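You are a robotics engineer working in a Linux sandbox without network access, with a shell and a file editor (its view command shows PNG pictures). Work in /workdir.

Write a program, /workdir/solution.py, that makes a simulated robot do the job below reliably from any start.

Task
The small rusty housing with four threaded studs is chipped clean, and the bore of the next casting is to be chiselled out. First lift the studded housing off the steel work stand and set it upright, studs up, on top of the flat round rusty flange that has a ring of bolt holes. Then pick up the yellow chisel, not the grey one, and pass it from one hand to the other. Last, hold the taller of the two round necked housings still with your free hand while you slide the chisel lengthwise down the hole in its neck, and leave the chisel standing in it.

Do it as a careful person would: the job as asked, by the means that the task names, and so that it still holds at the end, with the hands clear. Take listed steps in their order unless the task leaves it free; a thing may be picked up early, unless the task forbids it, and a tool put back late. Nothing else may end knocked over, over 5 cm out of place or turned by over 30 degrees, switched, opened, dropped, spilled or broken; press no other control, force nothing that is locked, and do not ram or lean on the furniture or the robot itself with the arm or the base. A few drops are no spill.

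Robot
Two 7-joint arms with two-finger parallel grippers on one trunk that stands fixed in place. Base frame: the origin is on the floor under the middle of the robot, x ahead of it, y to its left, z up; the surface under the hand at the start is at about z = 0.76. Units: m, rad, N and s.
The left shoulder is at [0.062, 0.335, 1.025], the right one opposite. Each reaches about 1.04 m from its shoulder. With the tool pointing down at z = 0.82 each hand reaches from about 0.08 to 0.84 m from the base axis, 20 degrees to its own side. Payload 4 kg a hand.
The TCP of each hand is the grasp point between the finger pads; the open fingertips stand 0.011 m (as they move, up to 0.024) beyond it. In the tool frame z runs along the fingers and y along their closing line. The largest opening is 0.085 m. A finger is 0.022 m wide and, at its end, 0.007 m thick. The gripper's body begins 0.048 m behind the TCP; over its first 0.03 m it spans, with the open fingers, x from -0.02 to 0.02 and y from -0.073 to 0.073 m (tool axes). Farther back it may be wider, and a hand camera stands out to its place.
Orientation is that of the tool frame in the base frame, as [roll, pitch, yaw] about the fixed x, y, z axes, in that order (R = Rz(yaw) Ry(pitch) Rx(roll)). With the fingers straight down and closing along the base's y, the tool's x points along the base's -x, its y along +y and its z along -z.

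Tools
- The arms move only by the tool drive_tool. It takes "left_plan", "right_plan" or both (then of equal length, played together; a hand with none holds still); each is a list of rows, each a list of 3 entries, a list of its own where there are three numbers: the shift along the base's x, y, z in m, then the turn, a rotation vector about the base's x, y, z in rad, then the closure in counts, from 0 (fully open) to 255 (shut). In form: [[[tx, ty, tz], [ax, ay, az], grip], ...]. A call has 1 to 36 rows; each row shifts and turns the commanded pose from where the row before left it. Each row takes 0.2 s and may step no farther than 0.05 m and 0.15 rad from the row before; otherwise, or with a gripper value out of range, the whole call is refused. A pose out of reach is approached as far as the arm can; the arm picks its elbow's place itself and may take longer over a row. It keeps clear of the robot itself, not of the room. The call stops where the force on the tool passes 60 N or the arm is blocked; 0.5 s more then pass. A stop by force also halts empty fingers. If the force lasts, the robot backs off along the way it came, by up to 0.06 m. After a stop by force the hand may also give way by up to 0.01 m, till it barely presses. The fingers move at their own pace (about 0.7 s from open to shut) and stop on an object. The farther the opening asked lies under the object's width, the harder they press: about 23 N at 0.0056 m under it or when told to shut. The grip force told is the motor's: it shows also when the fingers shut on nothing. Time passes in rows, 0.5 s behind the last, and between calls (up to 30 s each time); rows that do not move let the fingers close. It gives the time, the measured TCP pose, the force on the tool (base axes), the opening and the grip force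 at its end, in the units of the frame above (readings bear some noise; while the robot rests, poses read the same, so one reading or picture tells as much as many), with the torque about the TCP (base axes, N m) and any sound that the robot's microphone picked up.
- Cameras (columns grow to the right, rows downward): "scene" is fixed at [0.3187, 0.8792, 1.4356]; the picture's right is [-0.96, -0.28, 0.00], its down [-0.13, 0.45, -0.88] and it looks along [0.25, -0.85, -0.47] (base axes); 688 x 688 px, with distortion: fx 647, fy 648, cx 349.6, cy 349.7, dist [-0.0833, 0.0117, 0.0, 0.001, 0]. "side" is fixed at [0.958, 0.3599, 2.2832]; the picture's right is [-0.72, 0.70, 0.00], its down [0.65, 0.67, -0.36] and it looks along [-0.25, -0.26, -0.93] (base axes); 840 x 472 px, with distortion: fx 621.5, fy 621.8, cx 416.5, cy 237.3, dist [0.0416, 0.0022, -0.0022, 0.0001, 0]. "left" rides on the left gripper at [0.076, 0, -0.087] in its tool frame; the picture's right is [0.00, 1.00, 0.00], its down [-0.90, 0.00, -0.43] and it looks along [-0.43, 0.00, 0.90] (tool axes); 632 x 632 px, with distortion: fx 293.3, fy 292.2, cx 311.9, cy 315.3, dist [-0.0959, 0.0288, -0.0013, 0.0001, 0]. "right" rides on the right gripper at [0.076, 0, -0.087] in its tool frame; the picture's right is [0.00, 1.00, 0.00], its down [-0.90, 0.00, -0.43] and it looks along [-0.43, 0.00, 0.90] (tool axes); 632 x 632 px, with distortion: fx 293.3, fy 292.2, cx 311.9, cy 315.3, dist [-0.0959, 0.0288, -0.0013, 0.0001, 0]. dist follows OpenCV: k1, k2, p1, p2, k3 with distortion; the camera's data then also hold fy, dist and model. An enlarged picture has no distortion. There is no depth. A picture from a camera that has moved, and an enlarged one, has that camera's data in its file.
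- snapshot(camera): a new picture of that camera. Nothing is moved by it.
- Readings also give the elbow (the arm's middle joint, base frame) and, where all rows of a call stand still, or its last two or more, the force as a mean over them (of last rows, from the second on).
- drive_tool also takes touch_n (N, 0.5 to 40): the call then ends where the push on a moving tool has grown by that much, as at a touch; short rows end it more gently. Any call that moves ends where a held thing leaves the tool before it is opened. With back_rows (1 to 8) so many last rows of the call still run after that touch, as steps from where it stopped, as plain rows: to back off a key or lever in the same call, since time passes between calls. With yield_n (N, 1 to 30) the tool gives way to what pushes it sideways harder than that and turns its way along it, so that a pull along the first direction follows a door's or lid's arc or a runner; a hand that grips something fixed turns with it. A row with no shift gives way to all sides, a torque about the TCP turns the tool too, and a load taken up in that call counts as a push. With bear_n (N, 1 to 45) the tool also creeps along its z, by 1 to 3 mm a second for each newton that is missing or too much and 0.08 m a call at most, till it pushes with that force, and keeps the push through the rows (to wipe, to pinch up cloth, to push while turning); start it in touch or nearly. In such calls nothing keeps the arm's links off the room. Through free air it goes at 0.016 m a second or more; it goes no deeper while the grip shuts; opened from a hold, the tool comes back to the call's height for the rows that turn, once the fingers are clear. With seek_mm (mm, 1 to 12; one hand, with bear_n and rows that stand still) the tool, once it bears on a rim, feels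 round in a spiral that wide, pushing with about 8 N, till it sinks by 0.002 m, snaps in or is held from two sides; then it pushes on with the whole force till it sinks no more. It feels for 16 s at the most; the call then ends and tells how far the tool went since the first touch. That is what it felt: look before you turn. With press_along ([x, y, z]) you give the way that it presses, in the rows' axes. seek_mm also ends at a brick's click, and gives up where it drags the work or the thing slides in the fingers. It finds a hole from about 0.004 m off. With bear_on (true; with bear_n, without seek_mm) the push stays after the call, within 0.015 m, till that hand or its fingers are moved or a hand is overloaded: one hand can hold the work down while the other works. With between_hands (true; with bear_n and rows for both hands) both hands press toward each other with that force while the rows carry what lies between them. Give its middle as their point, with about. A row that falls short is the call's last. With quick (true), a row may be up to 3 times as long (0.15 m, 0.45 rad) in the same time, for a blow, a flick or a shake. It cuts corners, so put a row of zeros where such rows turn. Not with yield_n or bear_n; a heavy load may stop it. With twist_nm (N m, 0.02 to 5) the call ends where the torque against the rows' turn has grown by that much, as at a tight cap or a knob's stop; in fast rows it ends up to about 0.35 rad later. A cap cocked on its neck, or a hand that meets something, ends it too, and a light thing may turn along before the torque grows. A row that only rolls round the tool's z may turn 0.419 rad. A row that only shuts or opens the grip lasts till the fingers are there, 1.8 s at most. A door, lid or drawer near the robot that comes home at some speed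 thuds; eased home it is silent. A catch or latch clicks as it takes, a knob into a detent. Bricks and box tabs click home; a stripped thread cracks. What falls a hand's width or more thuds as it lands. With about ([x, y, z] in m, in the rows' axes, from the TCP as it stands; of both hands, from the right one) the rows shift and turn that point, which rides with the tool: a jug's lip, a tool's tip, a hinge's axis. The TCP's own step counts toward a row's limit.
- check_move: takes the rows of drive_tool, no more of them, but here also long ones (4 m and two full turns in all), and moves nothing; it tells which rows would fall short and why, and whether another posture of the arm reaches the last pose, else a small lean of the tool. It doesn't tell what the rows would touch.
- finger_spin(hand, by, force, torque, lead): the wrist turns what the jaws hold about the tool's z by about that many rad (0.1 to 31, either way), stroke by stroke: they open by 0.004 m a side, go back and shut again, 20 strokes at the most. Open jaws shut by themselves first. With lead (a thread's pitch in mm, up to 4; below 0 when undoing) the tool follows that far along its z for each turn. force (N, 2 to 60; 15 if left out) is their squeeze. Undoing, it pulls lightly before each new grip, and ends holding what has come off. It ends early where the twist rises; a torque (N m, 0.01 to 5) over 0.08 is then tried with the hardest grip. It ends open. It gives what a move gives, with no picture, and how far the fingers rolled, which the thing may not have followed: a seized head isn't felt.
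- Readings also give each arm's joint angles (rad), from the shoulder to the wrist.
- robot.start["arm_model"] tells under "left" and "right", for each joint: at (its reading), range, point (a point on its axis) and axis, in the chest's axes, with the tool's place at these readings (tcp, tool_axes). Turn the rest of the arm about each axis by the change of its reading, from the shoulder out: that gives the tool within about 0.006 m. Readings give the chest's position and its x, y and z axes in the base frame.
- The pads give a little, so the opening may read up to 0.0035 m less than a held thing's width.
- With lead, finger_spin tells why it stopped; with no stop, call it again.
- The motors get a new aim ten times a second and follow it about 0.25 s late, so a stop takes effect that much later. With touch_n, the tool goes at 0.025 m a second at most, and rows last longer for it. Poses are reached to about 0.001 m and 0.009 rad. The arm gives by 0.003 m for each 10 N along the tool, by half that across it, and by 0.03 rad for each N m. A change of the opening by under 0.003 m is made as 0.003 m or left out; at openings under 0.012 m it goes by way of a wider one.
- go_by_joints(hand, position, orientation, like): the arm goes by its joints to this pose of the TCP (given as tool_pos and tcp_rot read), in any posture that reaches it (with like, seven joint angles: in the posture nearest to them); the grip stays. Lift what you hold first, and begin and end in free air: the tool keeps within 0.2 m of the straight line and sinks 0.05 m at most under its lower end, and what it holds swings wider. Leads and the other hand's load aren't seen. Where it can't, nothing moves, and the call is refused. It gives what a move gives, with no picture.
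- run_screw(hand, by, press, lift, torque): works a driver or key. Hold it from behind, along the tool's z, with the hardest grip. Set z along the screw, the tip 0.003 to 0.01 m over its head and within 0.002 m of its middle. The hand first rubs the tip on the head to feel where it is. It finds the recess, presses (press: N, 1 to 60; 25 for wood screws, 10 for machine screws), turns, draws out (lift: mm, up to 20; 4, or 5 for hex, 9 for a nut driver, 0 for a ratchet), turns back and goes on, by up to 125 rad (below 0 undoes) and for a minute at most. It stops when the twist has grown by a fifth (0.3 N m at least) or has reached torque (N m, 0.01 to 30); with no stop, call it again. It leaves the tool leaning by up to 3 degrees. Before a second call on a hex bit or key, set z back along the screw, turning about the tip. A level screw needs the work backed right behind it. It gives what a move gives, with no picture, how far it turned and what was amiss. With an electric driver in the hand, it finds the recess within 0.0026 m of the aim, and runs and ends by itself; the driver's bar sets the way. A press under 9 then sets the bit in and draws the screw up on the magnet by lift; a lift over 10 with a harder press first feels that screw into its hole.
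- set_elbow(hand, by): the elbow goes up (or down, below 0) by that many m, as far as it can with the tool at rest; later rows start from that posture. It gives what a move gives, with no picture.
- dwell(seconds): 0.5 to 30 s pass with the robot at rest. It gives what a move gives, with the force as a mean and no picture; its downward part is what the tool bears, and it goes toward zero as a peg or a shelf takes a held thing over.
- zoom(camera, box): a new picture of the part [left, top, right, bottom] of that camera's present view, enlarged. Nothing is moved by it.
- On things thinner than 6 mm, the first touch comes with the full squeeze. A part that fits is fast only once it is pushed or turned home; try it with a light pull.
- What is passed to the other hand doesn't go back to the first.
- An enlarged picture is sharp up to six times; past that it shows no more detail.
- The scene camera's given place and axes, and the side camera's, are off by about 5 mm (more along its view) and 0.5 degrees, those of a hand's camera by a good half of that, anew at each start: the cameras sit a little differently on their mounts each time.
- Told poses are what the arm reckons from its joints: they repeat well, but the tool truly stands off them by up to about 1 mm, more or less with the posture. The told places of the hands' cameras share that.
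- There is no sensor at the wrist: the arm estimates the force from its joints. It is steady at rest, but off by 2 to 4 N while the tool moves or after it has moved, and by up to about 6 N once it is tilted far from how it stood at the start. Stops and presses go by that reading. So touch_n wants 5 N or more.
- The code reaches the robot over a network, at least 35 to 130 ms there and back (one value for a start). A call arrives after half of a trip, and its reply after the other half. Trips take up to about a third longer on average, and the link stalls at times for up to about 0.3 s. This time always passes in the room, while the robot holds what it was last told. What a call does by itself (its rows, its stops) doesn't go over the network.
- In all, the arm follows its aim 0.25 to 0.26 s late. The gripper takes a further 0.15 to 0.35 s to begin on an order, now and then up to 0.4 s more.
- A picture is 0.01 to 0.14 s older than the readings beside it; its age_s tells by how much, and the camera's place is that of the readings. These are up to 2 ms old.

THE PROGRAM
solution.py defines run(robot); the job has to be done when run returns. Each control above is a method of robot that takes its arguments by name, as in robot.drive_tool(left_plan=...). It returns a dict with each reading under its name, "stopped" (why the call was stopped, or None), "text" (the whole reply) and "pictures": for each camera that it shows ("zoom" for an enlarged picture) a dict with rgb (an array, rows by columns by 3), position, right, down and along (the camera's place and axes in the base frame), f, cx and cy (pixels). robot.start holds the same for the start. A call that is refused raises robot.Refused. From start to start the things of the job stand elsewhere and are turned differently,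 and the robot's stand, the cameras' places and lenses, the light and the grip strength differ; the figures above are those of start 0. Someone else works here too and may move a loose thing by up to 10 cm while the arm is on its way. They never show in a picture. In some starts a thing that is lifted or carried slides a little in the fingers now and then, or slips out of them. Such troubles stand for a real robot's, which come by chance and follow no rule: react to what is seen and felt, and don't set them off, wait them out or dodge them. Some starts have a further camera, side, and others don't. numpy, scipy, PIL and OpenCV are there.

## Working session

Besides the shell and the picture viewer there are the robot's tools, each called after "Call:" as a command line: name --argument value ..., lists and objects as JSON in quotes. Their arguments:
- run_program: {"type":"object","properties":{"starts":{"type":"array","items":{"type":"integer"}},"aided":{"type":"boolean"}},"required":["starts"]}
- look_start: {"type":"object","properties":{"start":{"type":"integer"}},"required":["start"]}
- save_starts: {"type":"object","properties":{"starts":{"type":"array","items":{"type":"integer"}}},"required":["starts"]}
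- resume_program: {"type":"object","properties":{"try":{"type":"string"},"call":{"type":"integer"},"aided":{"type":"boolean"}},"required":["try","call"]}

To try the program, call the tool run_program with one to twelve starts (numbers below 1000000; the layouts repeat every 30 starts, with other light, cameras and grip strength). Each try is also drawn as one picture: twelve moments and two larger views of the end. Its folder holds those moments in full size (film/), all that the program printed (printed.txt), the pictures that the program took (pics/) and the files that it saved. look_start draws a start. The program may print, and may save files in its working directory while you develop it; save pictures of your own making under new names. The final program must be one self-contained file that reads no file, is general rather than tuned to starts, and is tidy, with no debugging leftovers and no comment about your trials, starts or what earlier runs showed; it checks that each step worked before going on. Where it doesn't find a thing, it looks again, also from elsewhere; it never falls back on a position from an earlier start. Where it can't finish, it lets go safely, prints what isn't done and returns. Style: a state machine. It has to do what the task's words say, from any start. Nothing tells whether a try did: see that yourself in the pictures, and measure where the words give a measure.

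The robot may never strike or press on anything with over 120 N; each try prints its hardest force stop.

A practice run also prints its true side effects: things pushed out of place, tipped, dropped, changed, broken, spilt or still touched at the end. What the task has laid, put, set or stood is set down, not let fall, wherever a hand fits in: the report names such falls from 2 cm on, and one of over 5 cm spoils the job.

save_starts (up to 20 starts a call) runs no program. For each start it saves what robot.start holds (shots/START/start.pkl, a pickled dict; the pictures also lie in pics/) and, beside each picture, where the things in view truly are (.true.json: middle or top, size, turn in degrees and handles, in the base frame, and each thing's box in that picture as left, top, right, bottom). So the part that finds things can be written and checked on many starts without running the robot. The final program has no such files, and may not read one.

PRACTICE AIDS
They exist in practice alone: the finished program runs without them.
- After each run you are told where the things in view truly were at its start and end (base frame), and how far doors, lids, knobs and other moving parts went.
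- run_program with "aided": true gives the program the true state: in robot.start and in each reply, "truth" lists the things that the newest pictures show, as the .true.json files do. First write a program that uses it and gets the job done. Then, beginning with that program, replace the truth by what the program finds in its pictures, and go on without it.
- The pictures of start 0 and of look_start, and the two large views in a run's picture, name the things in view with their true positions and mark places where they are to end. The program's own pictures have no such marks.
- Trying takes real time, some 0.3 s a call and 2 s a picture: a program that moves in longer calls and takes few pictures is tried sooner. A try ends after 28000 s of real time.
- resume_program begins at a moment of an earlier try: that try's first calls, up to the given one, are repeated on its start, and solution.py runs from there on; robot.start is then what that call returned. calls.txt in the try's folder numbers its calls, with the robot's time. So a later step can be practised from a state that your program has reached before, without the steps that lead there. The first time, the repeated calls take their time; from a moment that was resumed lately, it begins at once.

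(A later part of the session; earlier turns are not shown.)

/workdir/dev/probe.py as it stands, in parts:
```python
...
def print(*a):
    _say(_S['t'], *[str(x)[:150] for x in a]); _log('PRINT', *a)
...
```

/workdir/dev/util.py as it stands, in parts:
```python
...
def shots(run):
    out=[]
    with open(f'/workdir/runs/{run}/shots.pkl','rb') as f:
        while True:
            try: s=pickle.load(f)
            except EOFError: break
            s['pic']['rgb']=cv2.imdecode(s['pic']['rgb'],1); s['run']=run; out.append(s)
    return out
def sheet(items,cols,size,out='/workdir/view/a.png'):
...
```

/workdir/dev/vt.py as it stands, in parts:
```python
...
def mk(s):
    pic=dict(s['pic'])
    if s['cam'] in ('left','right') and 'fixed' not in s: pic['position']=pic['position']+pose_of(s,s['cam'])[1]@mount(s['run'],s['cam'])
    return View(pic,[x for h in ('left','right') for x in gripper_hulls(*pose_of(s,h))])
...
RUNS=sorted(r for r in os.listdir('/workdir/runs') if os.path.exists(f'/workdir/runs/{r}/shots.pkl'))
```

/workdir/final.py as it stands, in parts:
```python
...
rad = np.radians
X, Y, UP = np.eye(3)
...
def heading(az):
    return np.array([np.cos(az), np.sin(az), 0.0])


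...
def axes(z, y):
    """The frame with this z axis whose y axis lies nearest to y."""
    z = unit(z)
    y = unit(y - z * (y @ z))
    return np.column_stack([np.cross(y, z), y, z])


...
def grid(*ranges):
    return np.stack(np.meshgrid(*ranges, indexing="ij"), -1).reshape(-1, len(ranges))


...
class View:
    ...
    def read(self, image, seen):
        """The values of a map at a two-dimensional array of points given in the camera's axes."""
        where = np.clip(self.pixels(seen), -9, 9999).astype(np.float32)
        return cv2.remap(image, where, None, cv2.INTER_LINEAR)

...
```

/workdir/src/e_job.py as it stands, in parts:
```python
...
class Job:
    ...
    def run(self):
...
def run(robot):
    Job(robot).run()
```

```bash
cd /workdir && cat > lg <<'E'
#!/bin/sh
# lg RUN FROMPATTERN [N]  : compact log from the first line that matches
awk -v p="$2" 'f||$0~p{f=1;print}' /workdir/runs/$1/log.txt | sed -E 's/ e\[[^]]*\]//; s/array//g; s/stopped in row ([0-9]+) \([a-z]+ hand\): the force on the tool.*/TOUCH\1/; s/\([0-9.]+s\)$//; s/, /,/g' | { if [ -z "$Q" ]; then sed -E 's/ q\[[^]]*\]//'; else cat; fi; } | grep -v 'snapshot\|zoom' | head -${3:-60} | cut -c1-230
E
chmod +x lg; ./lg 010_start6 '== find_chisel' 45
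```

```text
== find_chisel
#37 94.1 drive[1] right [0.596,-0.363,1.092] F[-1.6,-2.6,1.1] w0.0853  
#38 100.0 go_by right [0.496,-0.342,1.131] F[0.6,-1.7,-1.3] w0.0853  
#40 105.3 go_by right [0.446,-0.128,1.131] F[0.7,-2.5,0.7] w0.0853  
   find_loose_chisel -> [ 0.541 -0.22   0.771] z[-1.    0.01 -0.  ] s2.28 | true [0.537,-0.222,0.771] y179.0 t0 
== grip_chisel
#42 108.8 go_by right [0.541,-0.22,1.1] F[-0.8,0.2,0.0] w0.0853  
#43 110.2 drive[1] right [0.541,-0.22,1.1] F[-1.0,-0.8,0.9] w0.0445  
#44 111.9 drive[6] right [0.541,-0.219,0.876] F[-0.8,-0.3,2.0] w0.0445  
   refind_chisel -> [ 0.538 -0.221  0.771] z[-1.    0.01  0.  ] s2.45 | true [0.537,-0.222,0.771] y179.0 t0 
#46 113.7 drive[3] right [0.538,-0.221,0.825] F[-0.5,-0.2,1.3] w0.0445  
#47 115.9 drive[8] touch right [0.538,-0.221,0.786] F[-0.9,-1.6,1.6] w0.0445  
   refind_chisel -> [ 0.539 -0.222  0.771] z[-1.    0.01  0.  ] s2.60 | true [0.537,-0.222,0.771] y179.0 t0 
#49 118.0 drive[1] right [0.538,-0.222,0.787] F[-0.8,-1.4,3.0] w0.022  
#50 119.8 drive[6] right [0.538,-0.22,0.865] F[-0.4,-0.7,-5.4] w0.022  
#51 120.7 drive[2] right [0.538,-0.22,0.92] F[-1.1,-0.6,-5.6] w0.022  
== raise_chisel
#52 123.1 drive[9] right [0.482,0.031,0.919] F[-1.1,-1.2,-5.5] w0.022  
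#53 126.2 go_by right [0.482,0.032,0.921] F[-0.1,-1.6,-6.1] w0.022  
#54 130.3 drive[18] right [0.498,0.048,0.947] F[1.5,-0.5,-5.9] w0.022  
== pass_chisel
#55 131.1 drive[1] left [0.455,0.462,1.166] F[0.6,-1.4,1.3] w0.0853  
#56 137.4 go_by left [0.431,0.137,1.056] F[1.7,-1.4,3.0] w0.0853  
   sight_load -> False [0.51  0.059 0.947] z[ 0.01  0.01 -1.  ] s0.47 load [None,(([0.   ,0.   ,0.016]),([-1.,-0.,-0.]))] | true [0.51,0.059,0.946] y41.0 t90
== pass_chisel
#59 139.1 drive[1] left [0.432,0.137,1.056] F[1.6,-1.5,2.7] w0.0853  
#60 142.8 go_by left [0.412,0.149,1.068] F[2.0,-2.2,2.8] w0.0853  
   sight_load -> False [0.51  0.059 0.946] z[ 0.01  0.01 -1.  ] s0.48 load [None,(([0.   ,0.   ,0.016]),([-1.,-0.,-0.]))] | true [0.51,0.059,0.946] y40.0 t90
== pass_chisel
#63 144.5 drive[1] left [0.412,0.149,1.068] F[2.0,-2.2,2.9] w0.0853  
#64 148.5 go_by left [0.441,0.122,1.048] F[2.1,-1.6,3.7] w0.0853  
   sight_load -> False [0.509 0.059 0.947] z[ 0.01  0.01 -1.  ] s0.48 load [None,(([0.   ,0.   ,0.016]),([-1.,-0.,-0.]))] | true [0.51,0.059,0.946] y40.0 t90
== pass_chisel
#67 150.2 drive[1] left [0.441,0.122,1.048] F[1.8,-1.8,3.6] w0.0853  
#68 151.5 go_by left [0.432,0.137,1.057] F[1.3,-2.6,2.7] w0.0853  
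   sight_load -> False [0.51  0.059 0.946] z[ 0.01  0.01 -1.  ] s0.46 load [None,(([0.   ,0.   ,0.016]),([-1.,-0.,-0.]))] | true [0.51,0.059,0.946] y40.0 t90
== pass_chisel
#71 153.3 drive[1] left [0.432,0.137,1.057] F[1.3,-2.6,2.6] w0.0853  
#72 157.1 go_by left [0.412,0.149,1.068] F[3.0,-1.7,1.8] w0.0853  
   sight_load -> False [0.509 0.059 0.946] z[ 0.01  0.01 -1.  ] s0.50 load [None,(([0.   ,0.   ,0.016]),([-1.,-0.,-0.]))] | true [0.51,0.059,0.946] y39.0 t90
== pass_chisel
#75 158.8 drive[1] left [0.412,0.149,1.068] F[2.9,-1.9,1.9] w0.0853  
#76 162.8 go_by left [0.44,0.122,1.048] F[1.4,-1.7,2.0] w0.0853  
   sight_load -> False [0.51  0.059 0.946] z[ 0.01  0.01 -1.  ] s0.49 load [None,(([0.   ,0.   ,0.016]),([-1.,-0.,-0.]))] | true [0.51,0.059,0.946] y39.0 t90
PRINT Giving up: pass_chisel does not succeed.
```

```bash
cd /workdir && ./lg 010_start13 '== pass_chisel' 62
```

```text
== pass_chisel
#74 176.1 drive[1] left [0.455,0.462,1.166] F[-0.6,-0.2,0.0] w0.0853  
#75 182.3 go_by left [0.453,0.139,1.056] F[1.3,-0.5,-3.4] w0.0853  
   sight_load -> True [0.531 0.061 0.944] z[ 0.01  0.01 -1.  ] s0.70 load [None,(([-0.002, 0.   , 0.016]),([-1.   ,-0.   , 0.012]))] | true [0.531,0.062,0.945] y67.0 t90
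#78 184.7 drive[1] left [0.453,0.139,1.056] F[1.2,-0.8,-3.4] w0.0504  
#79 186.6 drive[3] left [0.5,0.091,1.039] F[0.9,-0.3,-1.0] w0.0504  
#80 189.9 drive[10] touch left [0.527,0.062,1.018] F[2.0,-0.5,-0.5] w0.0504  
#81 191.8 drive[1] left [0.527,0.063,1.018] F[2.2,0.0,-0.8] w0.0216  
#82 193.2 drive[1] right [0.52,0.05,0.947] F[0.2,7.5,-3.8] w0.05  
#83 194.9 drive[3] right [0.478,0.008,0.956] F[-0.3,8.5,-4.7] w0.05 OUT-OF-REACH 
#84 196.0 dwell right [0.478,0.008,0.955] F[-0.3,8.4,-4.6] w0.05  
#85 197.4 drive[1] right [0.479,0.008,0.955] F[-0.3,8.4,-4.6] w0.0848  
   sight_load -> True [0.531 0.06  0.948] z[ 0.01  0.01 -1.  ] s0.66 load [(([-0.057,-0.   , 0.038]),([-0.862, 0.   , 0.507])),None] | true [0.531,0.061,0.943] y71.0 t90
== hold_casting
#87 199.2 drive[3] left [0.527,0.063,1.088] F[0.9,-0.4,-6.5] w0.0216  
#88 202.3 drive[12] left [0.681,0.38,1.086] F[0.4,-0.1,-6.5] w0.0216  
#89 203.1 drive[1] right [0.479,0.008,0.955] F[-0.3,8.3,-4.1] w0.0848  
#90 206.0 drive[8] right [0.67,0.241,0.989] F[-0.1,5.2,-3.7] w0.0848  
   find_mouths -> [0.743 0.312 0.88 ] z[0. 0. 1.] s2.69 | true [0.744,0.313,0.819] y-65.0 t0 
   sight_load -> True [0.684 0.376 1.059] z[-0.01  0.01 -1.  ] s1.14 load [(([-0.021,-0.   , 0.018]),([-0.867, 0.   , 0.498])),None] | true [0.683,0.378,1.012] y112.0 t89
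#92 208.9 drive[5] right [0.702,0.273,0.909] F[0.3,6.0,-3.8] w0.0848  
#93 210.8 drive[3] right [0.705,0.279,0.859] F[0.3,6.0,-3.8] w0.0848  
   find_mouths -> [0.742 0.311 0.88 ] z[0. 0. 1.] s2.47 | true [0.744,0.313,0.819] y-65.0 t0 
#95 213.4 drive[9] touch right [0.74,0.308,0.858] F[0.8,5.2,-3.8] w0.0848  
#96 215.3 drive[1] right [0.739,0.308,0.858] F[-0.9,8.1,-3.3] w0.0636  
== insert_chisel
   find_mouths -> [0.743 0.312 0.88 ] z[0. 0. 1.] s2.21 | true [0.744,0.313,0.819] y-65.0 t0 
#98 217.4 drive[6] left [0.741,0.314,1.046] F[2.7,-1.1,7.2] w0.0216  
#99 218.5 dwell right [0.739,0.308,0.858] F[0.3,7.9,-3.4] w0.0636  
#101 219.9 drive[3] left [0.748,0.307,1.012] F[2.1,-1.0,-4.7] w0.0216  
#102 221.1 dwell right [0.739,0.308,0.858] F[-1.5,7.7,-3.3] w0.0636  
#103 223.8 drive[22] touch left [0.748,0.306,0.964] F[0.4,-1.4,-6.4] w0.0216  TOUCH11
#104 225.4 drive[13] touch left [0.749,0.306,0.95] F[0.0,-2.4,-6.4] w0.0216  TOUCH5
#105 226.8 drive[10] touch left [0.749,0.306,0.942] F[1.1,0.0,-6.7] w0.0216  TOUCH4
#106 229.4 drive[10] left [0.749,0.306,1.041] F[0.7,-2.3,-6.7] w0.0216  
== insert_chisel
   find_mouths -> [0.743 0.31  0.88 ] z[0. 0. 1.] s2.20 | true [0.743,0.312,0.819] y-65.0 t0 
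#108 230.4 drive[1] left [0.749,0.304,1.035] F[0.0,0.4,-5.2] w0.0216  
#110 231.6 drive[2] left [0.749,0.305,1.02] F[0.1,0.0,-7.2] w0.0216  
#111 235.8 drive[24] touch left [0.749,0.306,0.94] F[1.6,-0.2,-6.3] w0.0216  TOUCH18
#112 237.2 drive[9] touch left [0.749,0.306,0.933] F[1.4,0.4,-6.2] w0.0216  TOUCH4
#113 238.9 drive[7] touch left [0.748,0.304,0.918] F[-1.0,0.0,-6.8] w0.0221  TOUCH6
#114 240.3 drive[23] touch left [0.748,0.305,0.918] F[0.3,0.1,-5.8] w0.0221  TOUCH4
== let_go
#115 241.9 drive[1] left [0.748,0.304,0.918] F[1.2,-0.1,-1.1] w0.0504  
#116 244.4 drive[6] left [0.677,0.38,0.977] F[0.5,-1.1,-1.6] w0.0504  
#117 245.8 drive[1] right [0.739,0.307,0.858] F[1.5,5.6,-3.5] w0.0853  
#118 247.1 drive[3] right [0.703,0.273,0.858] F[2.2,7.3,-4.0] w0.0853  
#119 249.4 drive[5] right [0.656,0.228,0.987] F[1.0,6.3,-3.9] w0.0853  
== check_chisel
#120 250.8 drive[1] left [0.678,0.38,0.976] F[0.4,-2.8,-2.0] w0.0853  
   chisel_stands_in_bore -> False [0.684 0.376 1.059] z[-0.01  0.01 -1.  ] s1.14 load [None,None] | true [0.766,0.561,0.771] y122.0 t44
== find_chisel
#123 252.3 drive[3] right [0.656,0.229,1.1] F[1.6,5.7,-4.6] w0.0853  
#124 257.6 go_by right [0.437,-0.368,1.167] F[0.5,3.6,-1.3] w0.0853  
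#125 259.0 drive[4] left [0.677,0.38,1.101] F[-0.5,-0.1,-2.1] w0.0853  
#126 259.8 drive[1] left [0.677,0.38,1.1] F[-0.8,-0.2,-1.9] w0.0853  
#127 267.5 go_by left [0.645,0.223,1.106] F[0.4,-0.5,1.1] w0.0853  
#129 271.4 go_by left [0.63,0.44,1.099] F[0.7,-1.4,-0.5] w0.0853  
   find_loose_chisel -> None | true [0.766,0.561,0.771] y122.0 t44 
#131 275.1 go_by left [0.455,0.462,1.166] F[0.3,-0.3,0.0] w0.0853  
#132 279.4 go_by left [0.534,0.171,1.188] F[1.1,-0.7,1.1] w0.0853  
```

```bash
cd /workdir && cat > /tmp/v.py <<'E'
exec(open('/workdir/dev/vt.py').read())
items=[]
for a in sys.argv[1:]:
    if 'start' in a: S=shots(a); run=a; continue
    for s in S:
        if s['call']==int(a): items.append((f"{run[4:]} {s['tag']} {s['cam']} #{s['call']}",mk(s).rgb))
sheet(items,int(os.environ.get('C',3)),int(os.environ.get('Z',480)))
E
python3 /tmp/v.py 010_start13 76 77 86 91 94 97 100 010_start6 57 58; ./lg 010_start10 '== hold_casting' 40;  ./lg 010_start15 '== hold_casting' 32
```

```text
== hold_casting
#106 231.9 drive[3] left [0.546,0.064,1.09] F[-1.2,3.7,-5.7] w0.0217  
#107 235.4 drive[14] left [0.677,0.432,1.088] F[-1.1,4.0,-4.7] w0.0217  
#108 236.2 drive[1] right [0.49,-0.0,0.958] F[-1.9,-3.1,-2.3] w0.0851  
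#109 239.3 drive[9] right [0.672,0.29,0.987] F[-1.7,-2.6,-1.2] w0.0851  
   find_mouths -> [0.746 0.364 0.879] z[0. 0. 1.] s2.73 | true [0.744,0.363,0.819] y-65.0 t0 
   sight_load -> True [0.681 0.427 1.071] z[ 0.01 -0.01 -1.  ] s1.10 load [(([-0.012,-0.   , 0.015]),([-0.858, 0.   , 0.514])),None] | true [0.679,0.428,1.017] y-68.0 t90
#111 241.4 drive[5] right [0.707,0.324,0.909] F[-2.9,-2.7,-0.6] w0.0851  
#112 243.3 drive[3] right [0.711,0.328,0.857] F[0.0,-3.0,-1.2] w0.0851  
   find_mouths -> [0.747 0.364 0.879] z[0. 0. 1.] s2.44 | true [0.744,0.363,0.819] y-65.0 t0 
#114 246.2 drive[10] touch right [0.743,0.361,0.858] F[-0.3,-1.0,-2.0] w0.0851  
#115 248.2 drive[1] right [0.743,0.361,0.859] F[-0.7,-1.3,-2.3] w0.0635  
== insert_chisel
   find_mouths -> [0.746 0.363 0.879] z[0. 0. 1.] s2.18 | true [0.744,0.363,0.819] y-65.0 t0 
#117 250.2 drive[6] left [0.742,0.367,1.029] F[0.6,4.3,2.0] w0.0217  
#118 251.3 dwell right [0.743,0.361,0.858] F[-2.1,-0.6,-1.7] w0.0635  
#120 252.7 drive[3] left [0.757,0.352,1.018] F[5.2,2.0,14.2] w0.0217  
#121 253.9 dwell right [0.743,0.361,0.858] F[-1.7,-1.4,-1.5] w0.0635  
#122 255.1 drive[26] touch left [0.759,0.351,1.012] F[-1.5,3.4,-4.5] w0.0217  TOUCH3
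#123 258.7 drive[25] touch left [0.756,0.352,0.949] F[-1.0,4.7,-7.0] w0.0217  TOUCH15
#124 260.0 drive[12] touch left [0.756,0.353,0.944] F[1.3,3.8,-7.6] w0.0217  TOUCH4
#125 262.4 drive[9] left [0.755,0.354,1.03] F[0.3,2.4,-6.3] w0.0217  
== insert_chisel
   find_mouths -> [0.745 0.363 0.879] z[0. 0. 1.] s2.17 | true [0.743,0.363,0.819] y-67.0 t0 
#127 263.6 drive[1] left [0.754,0.354,1.025] F[-1.5,2.4,-4.1] w0.0217  
#129 264.8 drive[2] left [0.753,0.353,1.009] F[-1.0,4.0,-5.0] w0.0217  
#130 268.3 drive[24] touch left [0.753,0.354,0.948] F[-1.1,2.2,-5.7] w0.0217  TOUCH15
#131 269.7 drive[12] touch left [0.754,0.353,0.94] F[1.3,3.4,-6.4] w0.0217  TOUCH4
#132 271.0 drive[10] touch left [0.754,0.354,0.936] F[-0.1,2.7,-7.4] w0.0217  TOUCH4
#133 273.6 drive[10] left [0.754,0.353,1.03] F[-0.1,3.0,-5.0] w0.0217  
== insert_chisel
   find_mouths -> [0.744 0.362 0.879] z[0. 0. 1.] s2.17 | true [0.742,0.362,0.819] y-69.0 t0 
#135 274.8 drive[1] left [0.753,0.353,1.025] F[-0.2,4.8,-4.3] w0.0217  
#137 276.0 drive[2] left [0.753,0.352,1.009] F[-0.1,2.9,-5.3] w0.0217  
#138 280.0 drive[24] touch left [0.753,0.353,0.937] F[-0.8,3.5,-5.8] w0.0217  TOUCH17
#139 281.2 drive[10] touch left [0.753,0.353,0.935] F[0.3,3.5,-6.4] w0.0217  TOUCH3
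#140 282.3 drive[9] touch left [0.753,0.353,0.933] F[-1.8,3.3,-5.1] w0.0217  TOUCH3
#141 284.9 drive[10] left [0.753,0.353,1.029] F[-0.6,4.0,-6.8] w0.0217  
== insert_chisel
   find_mouths -> [0.743 0.361 0.879] z[0. 0. 1.] s2.17 | true [0.741,0.361,0.819] y-71.0 t0 
== hold_casting
#101 229.4 drive[3] left [0.546,0.062,1.087] F[2.1,-0.9,-4.5] w0.022  
#102 232.9 drive[15] left [0.672,0.476,1.084] F[0.5,-2.2,-5.9] w0.022  
#103 233.7 drive[1] right [0.49,0.0,0.958] F[-0.5,0.2,1.5] w0.0851  
#104 236.6 drive[10] right [0.671,0.335,0.989] F[-0.7,0.2,2.1] w0.0851  
   find_mouths -> [0.741 0.413 0.881] z[0. 0. 1.] s2.74 | true [0.744,0.413,0.819] y-65.0 t0 
   sight_load -> True [0.675 0.474 1.05 ] z[ 0.  0. -1.] s1.17 load [(([-0.028,-0.   , 0.021]),([-0.86, 0.  , 0.51])),None] | true [0.676,0.474,1.012] y108.0 t90
#106 238.7 drive[5] right [0.703,0.372,0.91] F[-1.5,0.9,2.4] w0.0851  
#107 240.0 drive[3] right [0.708,0.376,0.86] F[-0.5,0.6,0.9] w0.0851  
   find_mouths -> [0.741 0.411 0.881] z[0. 0. 1.] s2.48 | true [0.744,0.413,0.819] y-65.0 t0 
#109 242.7 drive[9] touch right [0.738,0.408,0.859] F[0.1,-0.4,1.7] w0.0851  
#110 244.5 drive[1] right [0.738,0.408,0.86] F[0.6,-1.5,1.3] w0.0636  
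== insert_chisel
   find_mouths -> [0.741 0.412 0.881] z[0. 0. 1.] s2.24 | true [0.744,0.414,0.819] y-65.0 t0 
#112 246.5 drive[5] left [0.74,0.415,1.044] F[2.5,-0.7,-3.1] w0.022  
#114 247.7 drive[2] left [0.738,0.414,1.028] F[3.9,-0.3,-4.1] w0.022  
#115 252.8 drive[25] touch left [0.74,0.415,0.931] F[3.3,-1.9,-2.3] w0.022  TOUCH23
#116 253.9 drive[5] touch left [0.74,0.415,0.931] F[3.1,-1.7,-1.5] w0.022  TOUCH3
#117 255.1 drive[5] touch left [0.74,0.414,0.931] F[4.9,0.6,-0.4] w0.022  TOUCH3
#118 258.0 drive[12] left [0.738,0.414,1.048] F[2.1,-1.8,-5.2] w0.022  
== insert_chisel
   find_mouths ->  | true [0.742,0.414,0.819] y-68.0 t0 
#120 259.2 drive[1] left [0.739,0.415,1.043] F[2.2,-1.8,-4.0] w0.022  
#122 260.6 drive[2] left [0.738,0.414,1.028] F[2.3,-1.6,-3.1] w0.022  
#123 265.9 drive[25] touch left [0.739,0.415,0.931] F[4.4,-0.8,-1.4] w0.0217  TOUCH24
#124 266.9 drive[5] touch left [0.739,0.415,0.931] F[2.6,-2.1,-0.9] w0.0217  TOUCH3
#125 268.1 drive[5] touch left [0.739,0.415,0.931] F[3.4,-0.9,-0.4] w0.0217  TOUCH3
#126 271.1 drive[12] left [0.739,0.414,1.048] F[2.7,-0.3,-6.4] w0.0217  
== insert_chisel
   find_mouths ->  | true [0.741,0.413,0.819] y-69.0 t0 
#128 272.2 drive[1] left [0.738,0.415,1.043] F[3.3,-3.3,-2.7] w0.0217  
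#130 273.4 drive[2] left [0.739,0.414,1.028] F[3.1,0.1,-2.9] w0.0217  
```

View /workdir/view/a.png

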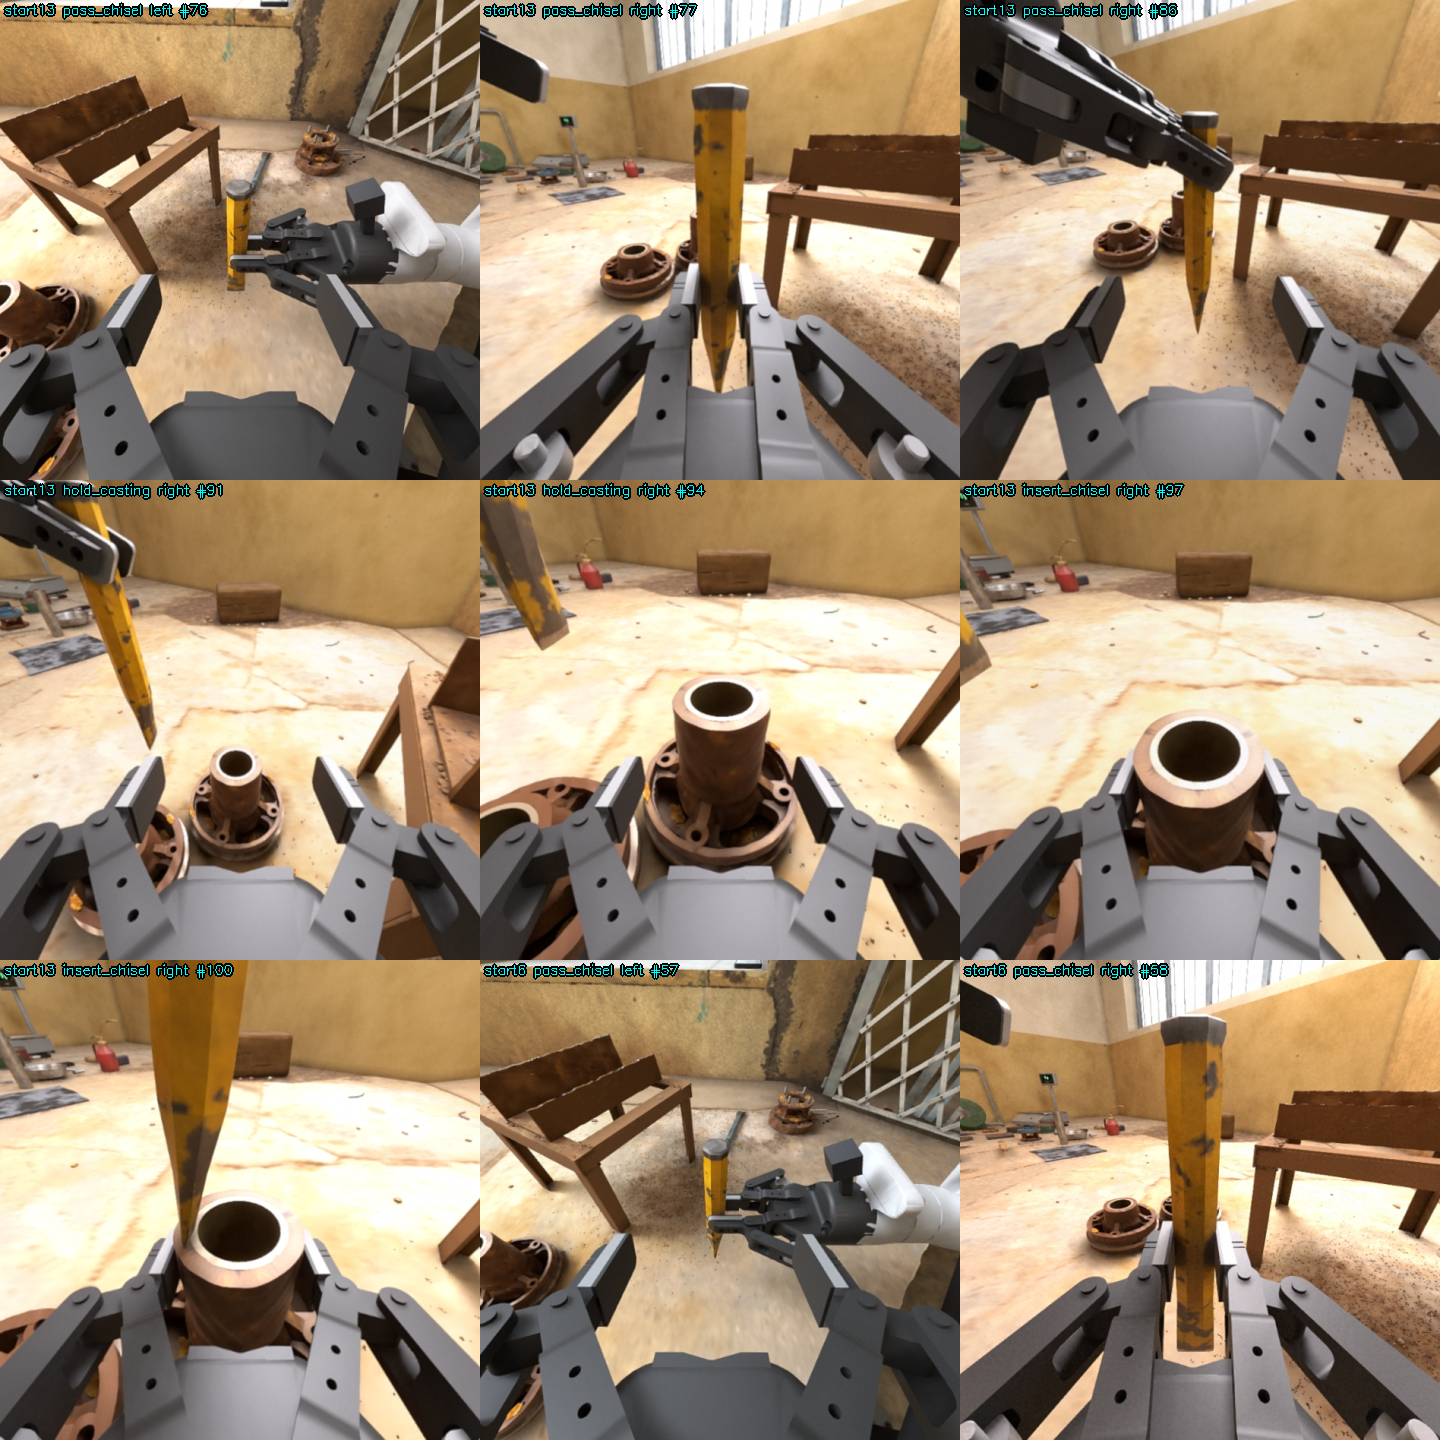

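```bash
cd /workdir && Q=1 ./lg 010_start18 '== grip_housing' 8; echo; ./lg 010_start20 '== survey' 14 | grep -v '^#'; ./lg 010_start20 '== grip_housing' 30;  for s in 10 13 15 18; do grep -E 'find_housing|find_flange' runs/010_start$s/log.txt | cut -c1-130; echo; done
```

```text
== grip_housing
#9 34.9 drive[1] right [0.438,-0.368,1.167] F[2.4,1.5,-2.4] w0.085 q[-0.3,-0.2,0.0,1.8,-0.3,1.1,0.4]  
#10 38.3 go_by right [0.844,0.058,1.163] F[1.7,-0.7,-2.4] w0.085 q[0.3,0.8,-0.0,0.8,-0.7,0.6,0.6]  
#12 43.4 go_by right [0.798,0.142,1.163] F[0.4,-0.5,-6.3] w0.085 q[0.7,0.8,0.0,0.8,0.7,0.6,-0.6]  
   find_housing -> [0.989 0.146 0.988] z[0.8  0.22 0.56] s1.25 | true [0.923,0.053,1.022] y-87.0 t25 
PRINT grip_housing: go_by_joints was refused: it found no way there; nothing moved
== recover
== survey

== survey
   find_mouths -> [0.611 0.463 0.825] z[0. 0. 1.] s2.89 ; [0.749 0.415 0.877] z[0. 0. 1.] s2.81 | true [0.744,0.413,0.819] y-65.0 t0 
   find_flange -> [ 0.698 -0.363  0.79 ] z[0. 0. 1.] s1.70 | true [0.693,-0.361,0.775] y-82.0 t0 
   find_housing -> [0.969 0.123 0.994] z[0.58 0.16 0.8 ] s1.93 | true [0.873,0.103,1.022] y-87.0 t25 
   find_stand -> [0.879 0.143 0.955] z[0. 0. 1.] s1.18 | true  
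   find_loose_chisel -> [0.46  0.036 0.771] z[ 0.74 -0.68  0.  ] s1.48 | true [0.46,0.032,0.771] y-43.0 t0 
== grip_housing
== grip_housing
#9 35.4 drive[1] right [0.437,-0.368,1.168] F[0.0,-0.2,2.7] w0.0851  
#10 39.1 go_by right [0.881,0.025,1.126] F[0.8,0.5,0.9] w0.0851  
#12 43.8 go_by right [0.837,0.111,1.127] F[-0.9,0.5,3.8] w0.0851  
   find_housing -> None | true [0.873,0.103,1.022] y-87.0 t25 
== survey
#14 47.7 go_by left [0.451,0.242,1.244] F[1.4,1.5,-0.9] w0.0851  
#16 51.8 go_by left [0.41,0.504,1.197] F[0.9,-0.6,0.4] w0.0851  
#18 54.9 go_by right [0.487,-0.103,1.247] F[0.2,0.7,3.4] w0.0851  
#20 57.9 go_by right [0.436,-0.338,1.198] F[2.3,-0.3,1.0] w0.0851  
   find_mouths -> [0.611 0.462 0.826] z[0. 0. 1.] s2.92 ; [0.75  0.414 0.877] z[0. 0. 1.] s2.79 | true [0.744,0.413,0.819] y-65.0 t0 
   find_flange -> [ 0.698 -0.363  0.79 ] z[0. 0. 1.] s1.74 | true [0.693,-0.361,0.775] y-82.0 t0 
   find_housing -> [0.881 0.106 1.04 ] z[0.39 0.12 0.91] s2.44 | true [0.873,0.103,1.022] y-87.0 t25 
   find_stand -> [0.881 0.142 0.955] z[0. 0. 1.] s1.37 | true [0.87,0.142,0.892] y-75.0 t0 
   find_loose_chisel -> [0.46  0.035 0.771] z[ 0.73 -0.68 -0.  ] s1.39 | true [0.46,0.032,0.771] y-43.0 t0 
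== grip_housing
#22 68.2 drive[1] right [0.436,-0.338,1.198] F[2.3,-0.3,0.9] w0.0851  
#23 71.2 go_by right [0.8,0.026,1.18] F[-0.8,2.5,3.3] w0.0851  
#25 75.3 go_by right [0.75,0.113,1.185] F[1.0,1.2,3.3] w0.0851  
   find_housing -> [0.88  0.105 1.04 ] z[0.38 0.11 0.92] s2.11 | true [0.873,0.103,1.022] y-87.0 t25 
#27 80.9 go_by right [0.741,0.069,1.141] F[0.6,0.3,2.4] w0.0851  
#28 82.7 drive[1] right [0.741,0.069,1.142] F[0.8,-0.3,2.5] w0.0263  
#29 84.2 drive[5] right [0.792,0.085,1.075] F[2.3,-0.8,4.4] w0.0263  
#31 87.2 drive[11] touch right [0.839,0.098,1.052] F[0.4,1.9,3.4] w0.0263  
#32 89.1 drive[1] right [0.839,0.098,1.051] F[-2.9,3.0,1.6] w0.0089  
== lift_housing
#33 91.1 drive[6] right [0.822,0.092,1.095] F[2.6,-0.1,-5.9] w0.0089  
#34 92.5 drive[4] right [0.769,0.062,1.11] F[0.0,1.8,-5.5] w0.0089  
#35 96.5 drive[8] right [0.58,-0.039,1.109] F[-0.9,-0.5,-4.4] w0.0089  
== set_housing
   find_flange -> [ 0.696 -0.411  0.79 ] z[0. 0. 1.] s1.38 | true [0.693, -0.411, 0.775] y-82.0 t0 (1.2s)
   find_housing -> [0.883 0.056 1.035] z[0.38 0.11 0.92] s2.06 | true [0.873, 0.053, 1.022] y-87.0 t25 (8.2s)
   find_housing -> [0.88  0.053 1.038] z[0.38 0.1  0.92] s1.97 | true [0.873, 0.053, 1.022] y-87.0 t25 (0.9s)
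   find_flange -> [ 0.694 -0.411  0.79 ] z[0. 0. 1.] s1.16 | true [0.693, -0.411, 0.775] y-82.0 t0 (0.2s)
   find_housing -> [ 0.701 -0.412  0.843] z[-0.01  0.03  1.  ] s1.67 | true [0.7, -0.411, 0.827] y-138.0 t0 (1.2s)

   find_flange -> [ 0.694 -0.461  0.79 ] z[0. 0. 1.] s1.64 | true [0.693, -0.461, 0.775] y-82.0 t0 (0.9s)
   find_housing -> [0.877 0.003 1.039] z[0.38 0.1  0.92] s2.22 | true [0.872, 0.003, 1.022] y-87.0 t25 (6.9s)
   find_housing -> [0.879 0.004 1.038] z[0.39 0.1  0.92] s2.36 | true [0.872, 0.003, 1.022] y-87.0 t25 (0.8s)
   find_flange -> [ 0.695 -0.461  0.79 ] z[0. 0. 1.] s1.36 | true [0.693, -0.461, 0.775] y-82.0 t0 (0.2s)
   find_housing -> [ 0.706 -0.466  0.845] z[-0.02  0.03  1.  ] s2.25 | true [0.707, -0.465, 0.827] y-130.0 t0 (1.1s)

   find_flange -> [ 0.693 -0.358  0.79 ] z[0. 0. 1.] s1.58 | true [0.693, -0.361, 0.775] y-82.0 t0 (1.0s)
   find_housing -> [0.874 0.103 1.039] z[0.4  0.14 0.91] s1.76 | true [0.873, 0.103, 1.022] y-87.0 t25 (6.7s)
   find_housing -> [0.878 0.107 1.036] z[0.39 0.08 0.92] s2.08 | true [0.873, 0.103, 1.022] y-87.0 t25 (0.7s)
   find_flange -> [ 0.691 -0.358  0.79 ] z[0. 0. 1.] s1.25 | true [0.693, -0.361, 0.775] y-82.0 t0 (0.2s)
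   find_housing -> [ 0.697 -0.359  0.844] z[-0.    0.01  1.  ] s1.86 | true [0.696, -0.362, 0.827] y-129.0 t0 (1.0s)

   find_flange -> [ 0.743 -0.408  0.79 ] z[0. 0. 1.] s1.79 | true [0.743, -0.411, 0.775] y-82.0 t0 (0.7s)
   find_housing -> [0.94  0.167 1.029] z[0.56 0.15 0.82] s1.70 | true [0.923, 0.053, 1.022] y-87.0 t25 (5.3s)
   find_housing -> [0.989 0.146 0.988] z[0.8  0.22 0.56] s1.25 | true [0.923, 0.053, 1.022] y-87.0 t25 (0.8s)
   find_flange -> [ 0.742 -0.409  0.79 ] z[0. 0. 1.] s1.65 | true [0.743, -0.411, 0.775] y-82.0 t0 (0.7s)
   find_housing -> [0.923 0.056 1.04 ] z[0.4  0.11 0.91] s2.33 | true [0.923, 0.053, 1.022] y-87.0 t25 (5.6s)
   find_housing -> [0.928 0.056 1.037] z[0.39 0.1  0.92] s2.30 | true [0.923, 0.053, 1.022] y-87.0 t25 (1.0s)
   find_flange -> [ 0.742 -0.408  0.79 ] z[0. 0. 1.] s1.43 | true [0.743, -0.411, 0.775] y-82.0 t0 (0.2s)
   find_housing -> [ 0.742 -0.408  0.845] z[-0.01  0.01  1.  ] s2.31 | true [0.742, -0.41, 0.827] y-135.0 t0 (1.1s)
```

```bash
cd /workdir && ./lg 010_start13 '^#120 ' 70 | grep -v 'drive\|go_by'; ./lg 010_start10 '^#14[2-9] ' 100 | grep -v 'drive\|go_by'; grep -n 'snapshot' runs/010_start10/log.txt | tail -12 | cut -d: -f2 | tr '\n' ';'
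```

```text
   chisel_stands_in_bore -> False [0.684 0.376 1.059] z[-0.01  0.01 -1.  ] s1.14 load [None,None] | true [0.766,0.561,0.771] y122.0 t44
== find_chisel
   find_loose_chisel -> None | true [0.766,0.561,0.771] y122.0 t44 
   find_loose_chisel -> [0.765 0.56  0.771] z[-0.58  0.81  0.  ] s1.13 | true [0.766,0.561,0.771] y122.0 t44 
== find_chisel
   find_loose_chisel -> None | true [0.766,0.561,0.771] y122.0 t44 
   find_loose_chisel -> None | true [0.766,0.561,0.771] y122.0 t44 
== find_chisel
   find_loose_chisel -> None | true [0.766,0.561,0.771] y122.0 t44 
   find_loose_chisel -> None | true [0.766,0.561,0.771] y122.0 t44 
== find_chisel
   find_loose_chisel -> None | true [0.766,0.561,0.771] y122.0 t44 
   find_loose_chisel -> None | true [0.766,0.561,0.771] y122.0 t44 
PRINT Giving up: find_chisel does not succeed.
== give_up
PRINT Not done: stand the chisel in the tall housing's bore.
   find_mouths -> [0.743 0.361 0.879] z[0. 0. 1.] s2.17 | true [0.741,0.361,0.819] y-71.0 t0 
== insert_chisel
   find_mouths -> [0.742 0.36  0.879] z[0. 0. 1.] s2.16 | true [0.74,0.36,0.819] y-71.0 t0 
== let_go
== check_chisel
   chisel_stands_in_bore -> False [0.681 0.427 1.071] z[ 0.01 -0.01 -1.  ] s1.10 load [None,None] | true [0.741,0.574,0.771] y152.0 t136
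== find_chisel
   find_loose_chisel -> [0.74  0.574 0.771] z[-0.9   0.45  0.  ] s1.24 | true [0.741,0.574,0.771] y152.0 t136 
== grip_chisel
   refind_chisel -> [0.74  0.575 0.771] z[-0.89  0.46  0.  ] s2.07 | true [0.741,0.574,0.771] y152.0 t136 
   refind_chisel -> [0.738 0.575 0.771] z[-0.88  0.47 -0.  ] s1.41 | true [0.741,0.574,0.771] y152.0 t136 
== raise_chisel
PRINT raise_chisel: the chisel slipped out of the left hand
== recover
== find_chisel
   find_loose_chisel -> None | true [0.671,0.366,0.809] y112.0 t180 
   find_loose_chisel -> [0.674 0.356 0.813] z[-0.41  0.9   0.13] s1.93 | true [0.671,0.366,0.809] y112.0 t180 
== find_chisel
   find_loose_chisel -> [0.682 0.35  0.771] z[-0.32  0.95 -0.  ] s1.13 | true [0.671,0.366,0.809] y112.0 t180 
== grip_chisel
PRINT Giving up: find_chisel does not succeed.
== give_up
PRINT Not done: stand the chisel in the tall housing's bore.
#171 336.1 snapshot left;#173 340.2 snapshot left;#177 347.2 snapshot left;#180 351.4 snapshot left;#190 369.9 snapshot left;#192 375.4 snapshot left;#194 385.9 snapshot left;#196 389.9 snapshot left;#198 393.5 snapshot right;#200 396.3 snapshot right;#203 421.6 snapshot left;#205 425.6 snapshot left;
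```

```bash
cd /workdir && python3 /tmp/v.py 010_start13 128 130 010_start10 171 177 180 190 192 203 205
```

```text
(no output)
```

View /workdir/view/a.png

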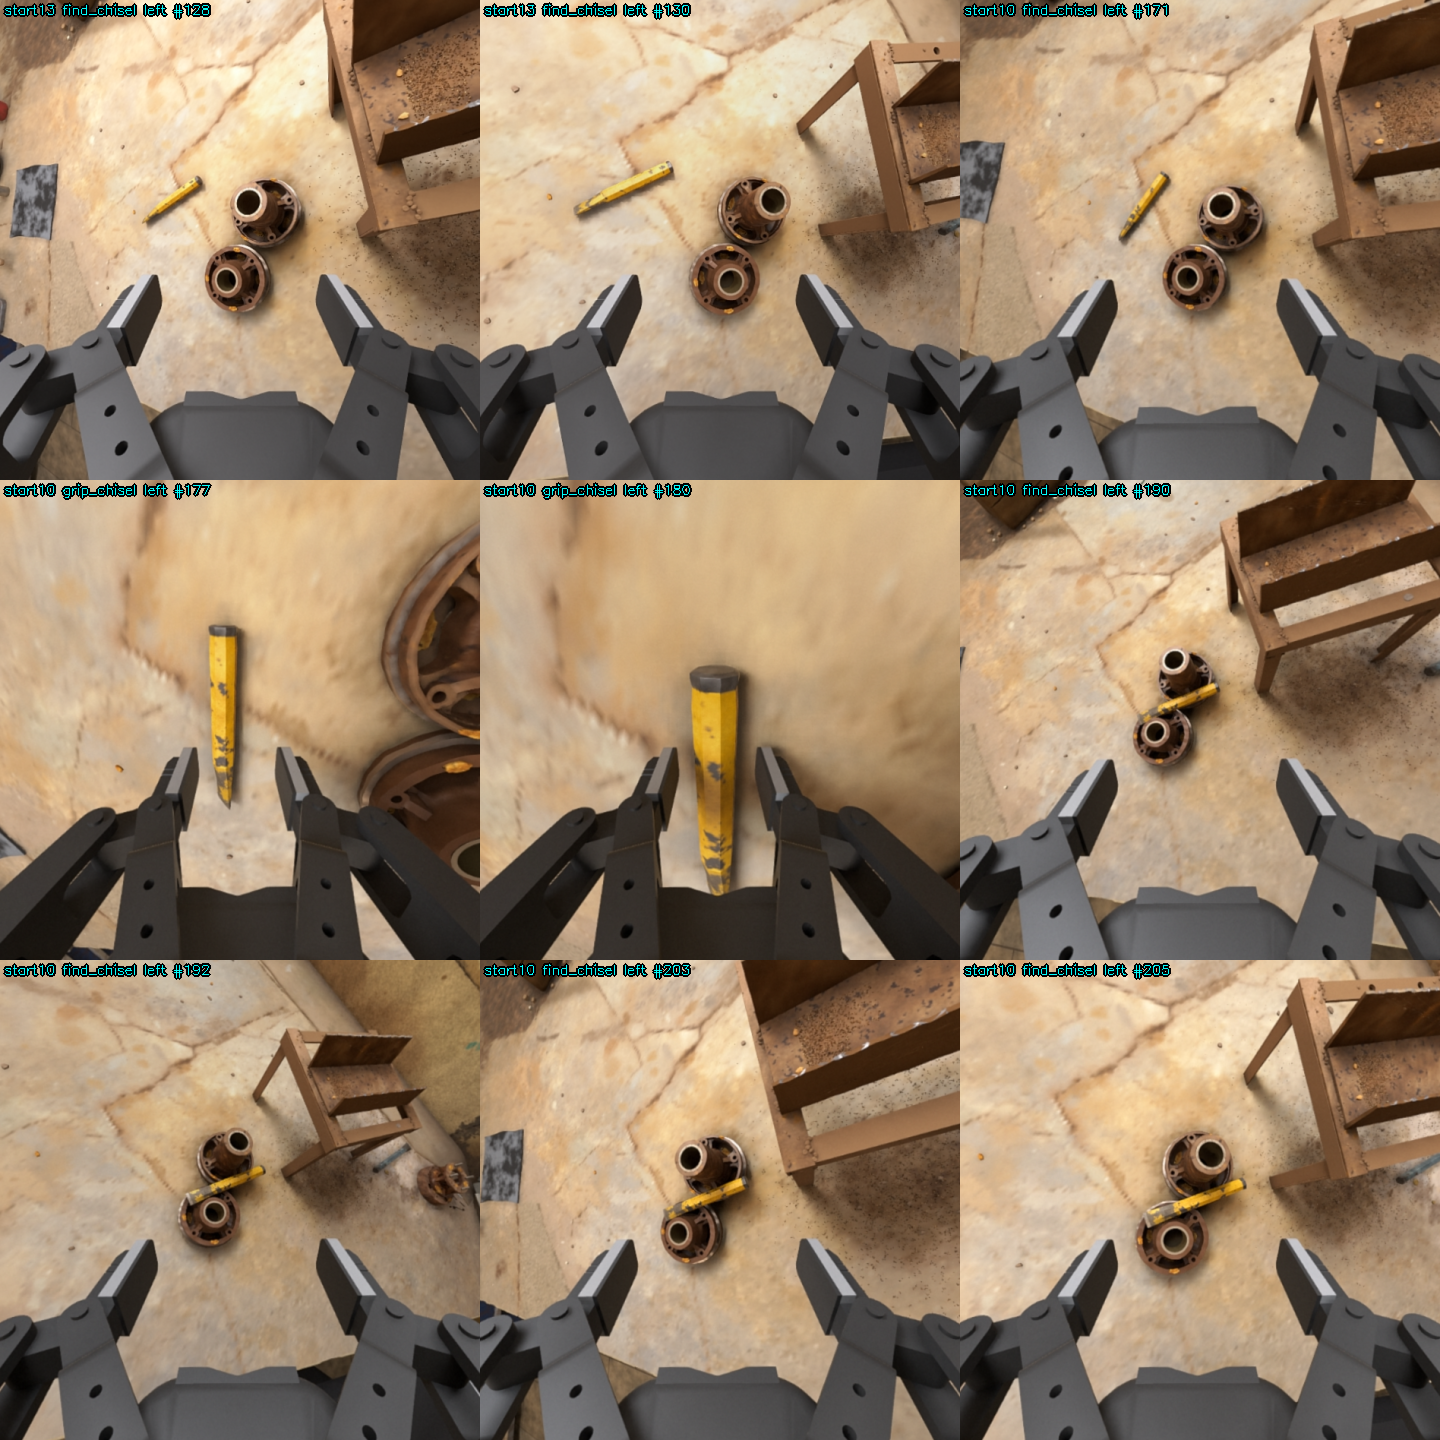

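```bash
cd /workdir && cat > /tmp/ds.py <<'E'
exec(open('/workdir/dev/vt.py').read())
# dataset of (shot, centre, axis, kind)
def dataset():
    D=[]
    for r in RUNS:
        for s in shots(r):
            if s['cam'] not in('left','right'): continue
            L=[t for n,t in s['truth'].items() if 'yellow' in n and 'centre' in t]
            if not L: continue
            t=L[0]; c=np.array(t['centre']); tag=s['tag']
            held=[h for h in('left','right') if 0.018<s['read'][h+'_gripper_width']<0.026]
            if tag in('chisel','chisel_pre','chisel_near','chisel_at','find_chisel','grip_chisel','lost','survey') and not held and c[2]<0.775:
                ax=heading(rad(t['yaw'])); kind='near' if tag in('chisel_pre','chisel_near','chisel_at','grip_chisel') else 'far'
            elif held and tag in('offer','passed','neck','pass_chisel','hold_casting') and abs(t['tilt']-90)<4 or (held and tag in('offer','passed','neck','pass_chisel','hold_casting')):
                ax=-UP; kind='own' if s['cam'] in held else 'held'
            else: continue
            pic=s['pic']; A=np.array([pic['right'],pic['down'],pic['along']]); q=A@(c-pic['position'])
            if q[2]<0.02 or np.abs(q[:2]/q[2]*pic['f']).max()>pic['cx']*0.8: continue
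            D.append((s,c,ax,kind))
    return D
if __name__=='__main__':
    D=dataset(); from collections import Counter; print(Counter(d[3] for d in D))
    zs=np.arange(-0.13,0.131,0.002); os_=np.arange(-0.03,0.0301,0.002); G=grid(zs,os_); acc={}
    for s,c,ax,kind in D:
        v=mk(s); seen=(c+G[:,:1]*ax-v.eye)@v.axes.T; side=np.cross(v.axes@ax,seen); seen=seen+side/np.linalg.norm(side,axis=1)[:,None]*G[:,1:]
        col=cv2.GaussianBlur(v.rgb.astype(np.float32),(0,0),0.9); top=col.max(-1); raw=(col[...,1]-col[...,2])/(top+15)
        val=v.read(np.dstack([v.sharp[...,2],v.sharp[...,4],raw*v.sharp[...,6],v.sharp[...,6]]),seen.reshape(len(zs),len(os_),3))
        acc.setdefault(kind,[]).append(val)
    np.set_printoptions(precision=2,suppress=True,linewidth=250)
    rows=[]
    for k,L in acc.items():
        L=np.array(L); m=L[...,:3].sum(0)/(L[...,3:].sum(0)+1e-3)
        rows.append(np.hstack([np.pad(m[...,i].T,2,constant_values=1) for i in range(3)]))
        core=L[:,25:75,13:18]; ok=core[...,3].mean((1,2))>0.7
        y=(core[...,0].sum((1,2))/core[...,3].sum((1,2)).clip(1))[ok]; raw=(core[...,2].sum((1,2))/core[...,3].sum((1,2)).clip(1))[ok]
        bg=L[:,15:115][:,:,[0,2,4,26,28,30]]; b=(bg[...,2].sum((1,2))/bg[...,3].sum((1,2)).clip(1))
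        print(k,len(L),'yellow',np.percentile(y,[0,5,50,100]),'raw',np.percentile(raw,[0,5,50,100]),'bg raw',np.percentile(b,[0,50,95,100]))
    cv2.imwrite('/workdir/view/a.png',cv2.resize((np.vstack(rows)*255).clip(0,255).astype(np.uint8),None,fx=3.6,fy=3.6,interpolation=cv2.INTER_NEAREST))
E
python3 /tmp/ds.py
```

```text
Counter({'far': 140, 'near': 77, 'held': 68, 'own': 34})
far 140 yellow [0.18 0.65 0.96 1.  ] raw [0.17 0.43 0.49 0.58] bg raw [0.09 0.15 0.18 0.19]
near 77 yellow [0.55 0.67 0.94 0.98] raw [0.41 0.44 0.51 0.58] bg raw [0.12 0.15 0.18 0.19]
held 68 yellow [0.84 0.86 0.91 0.94] raw [0.44 0.45 0.46 0.47] bg raw [0.12 0.17 0.22 0.24]
own 34 yellow [0.   0.   0.59 0.73] raw [0.22 0.23 0.41 0.44] bg raw [0.13 0.21 0.23 0.23]
```

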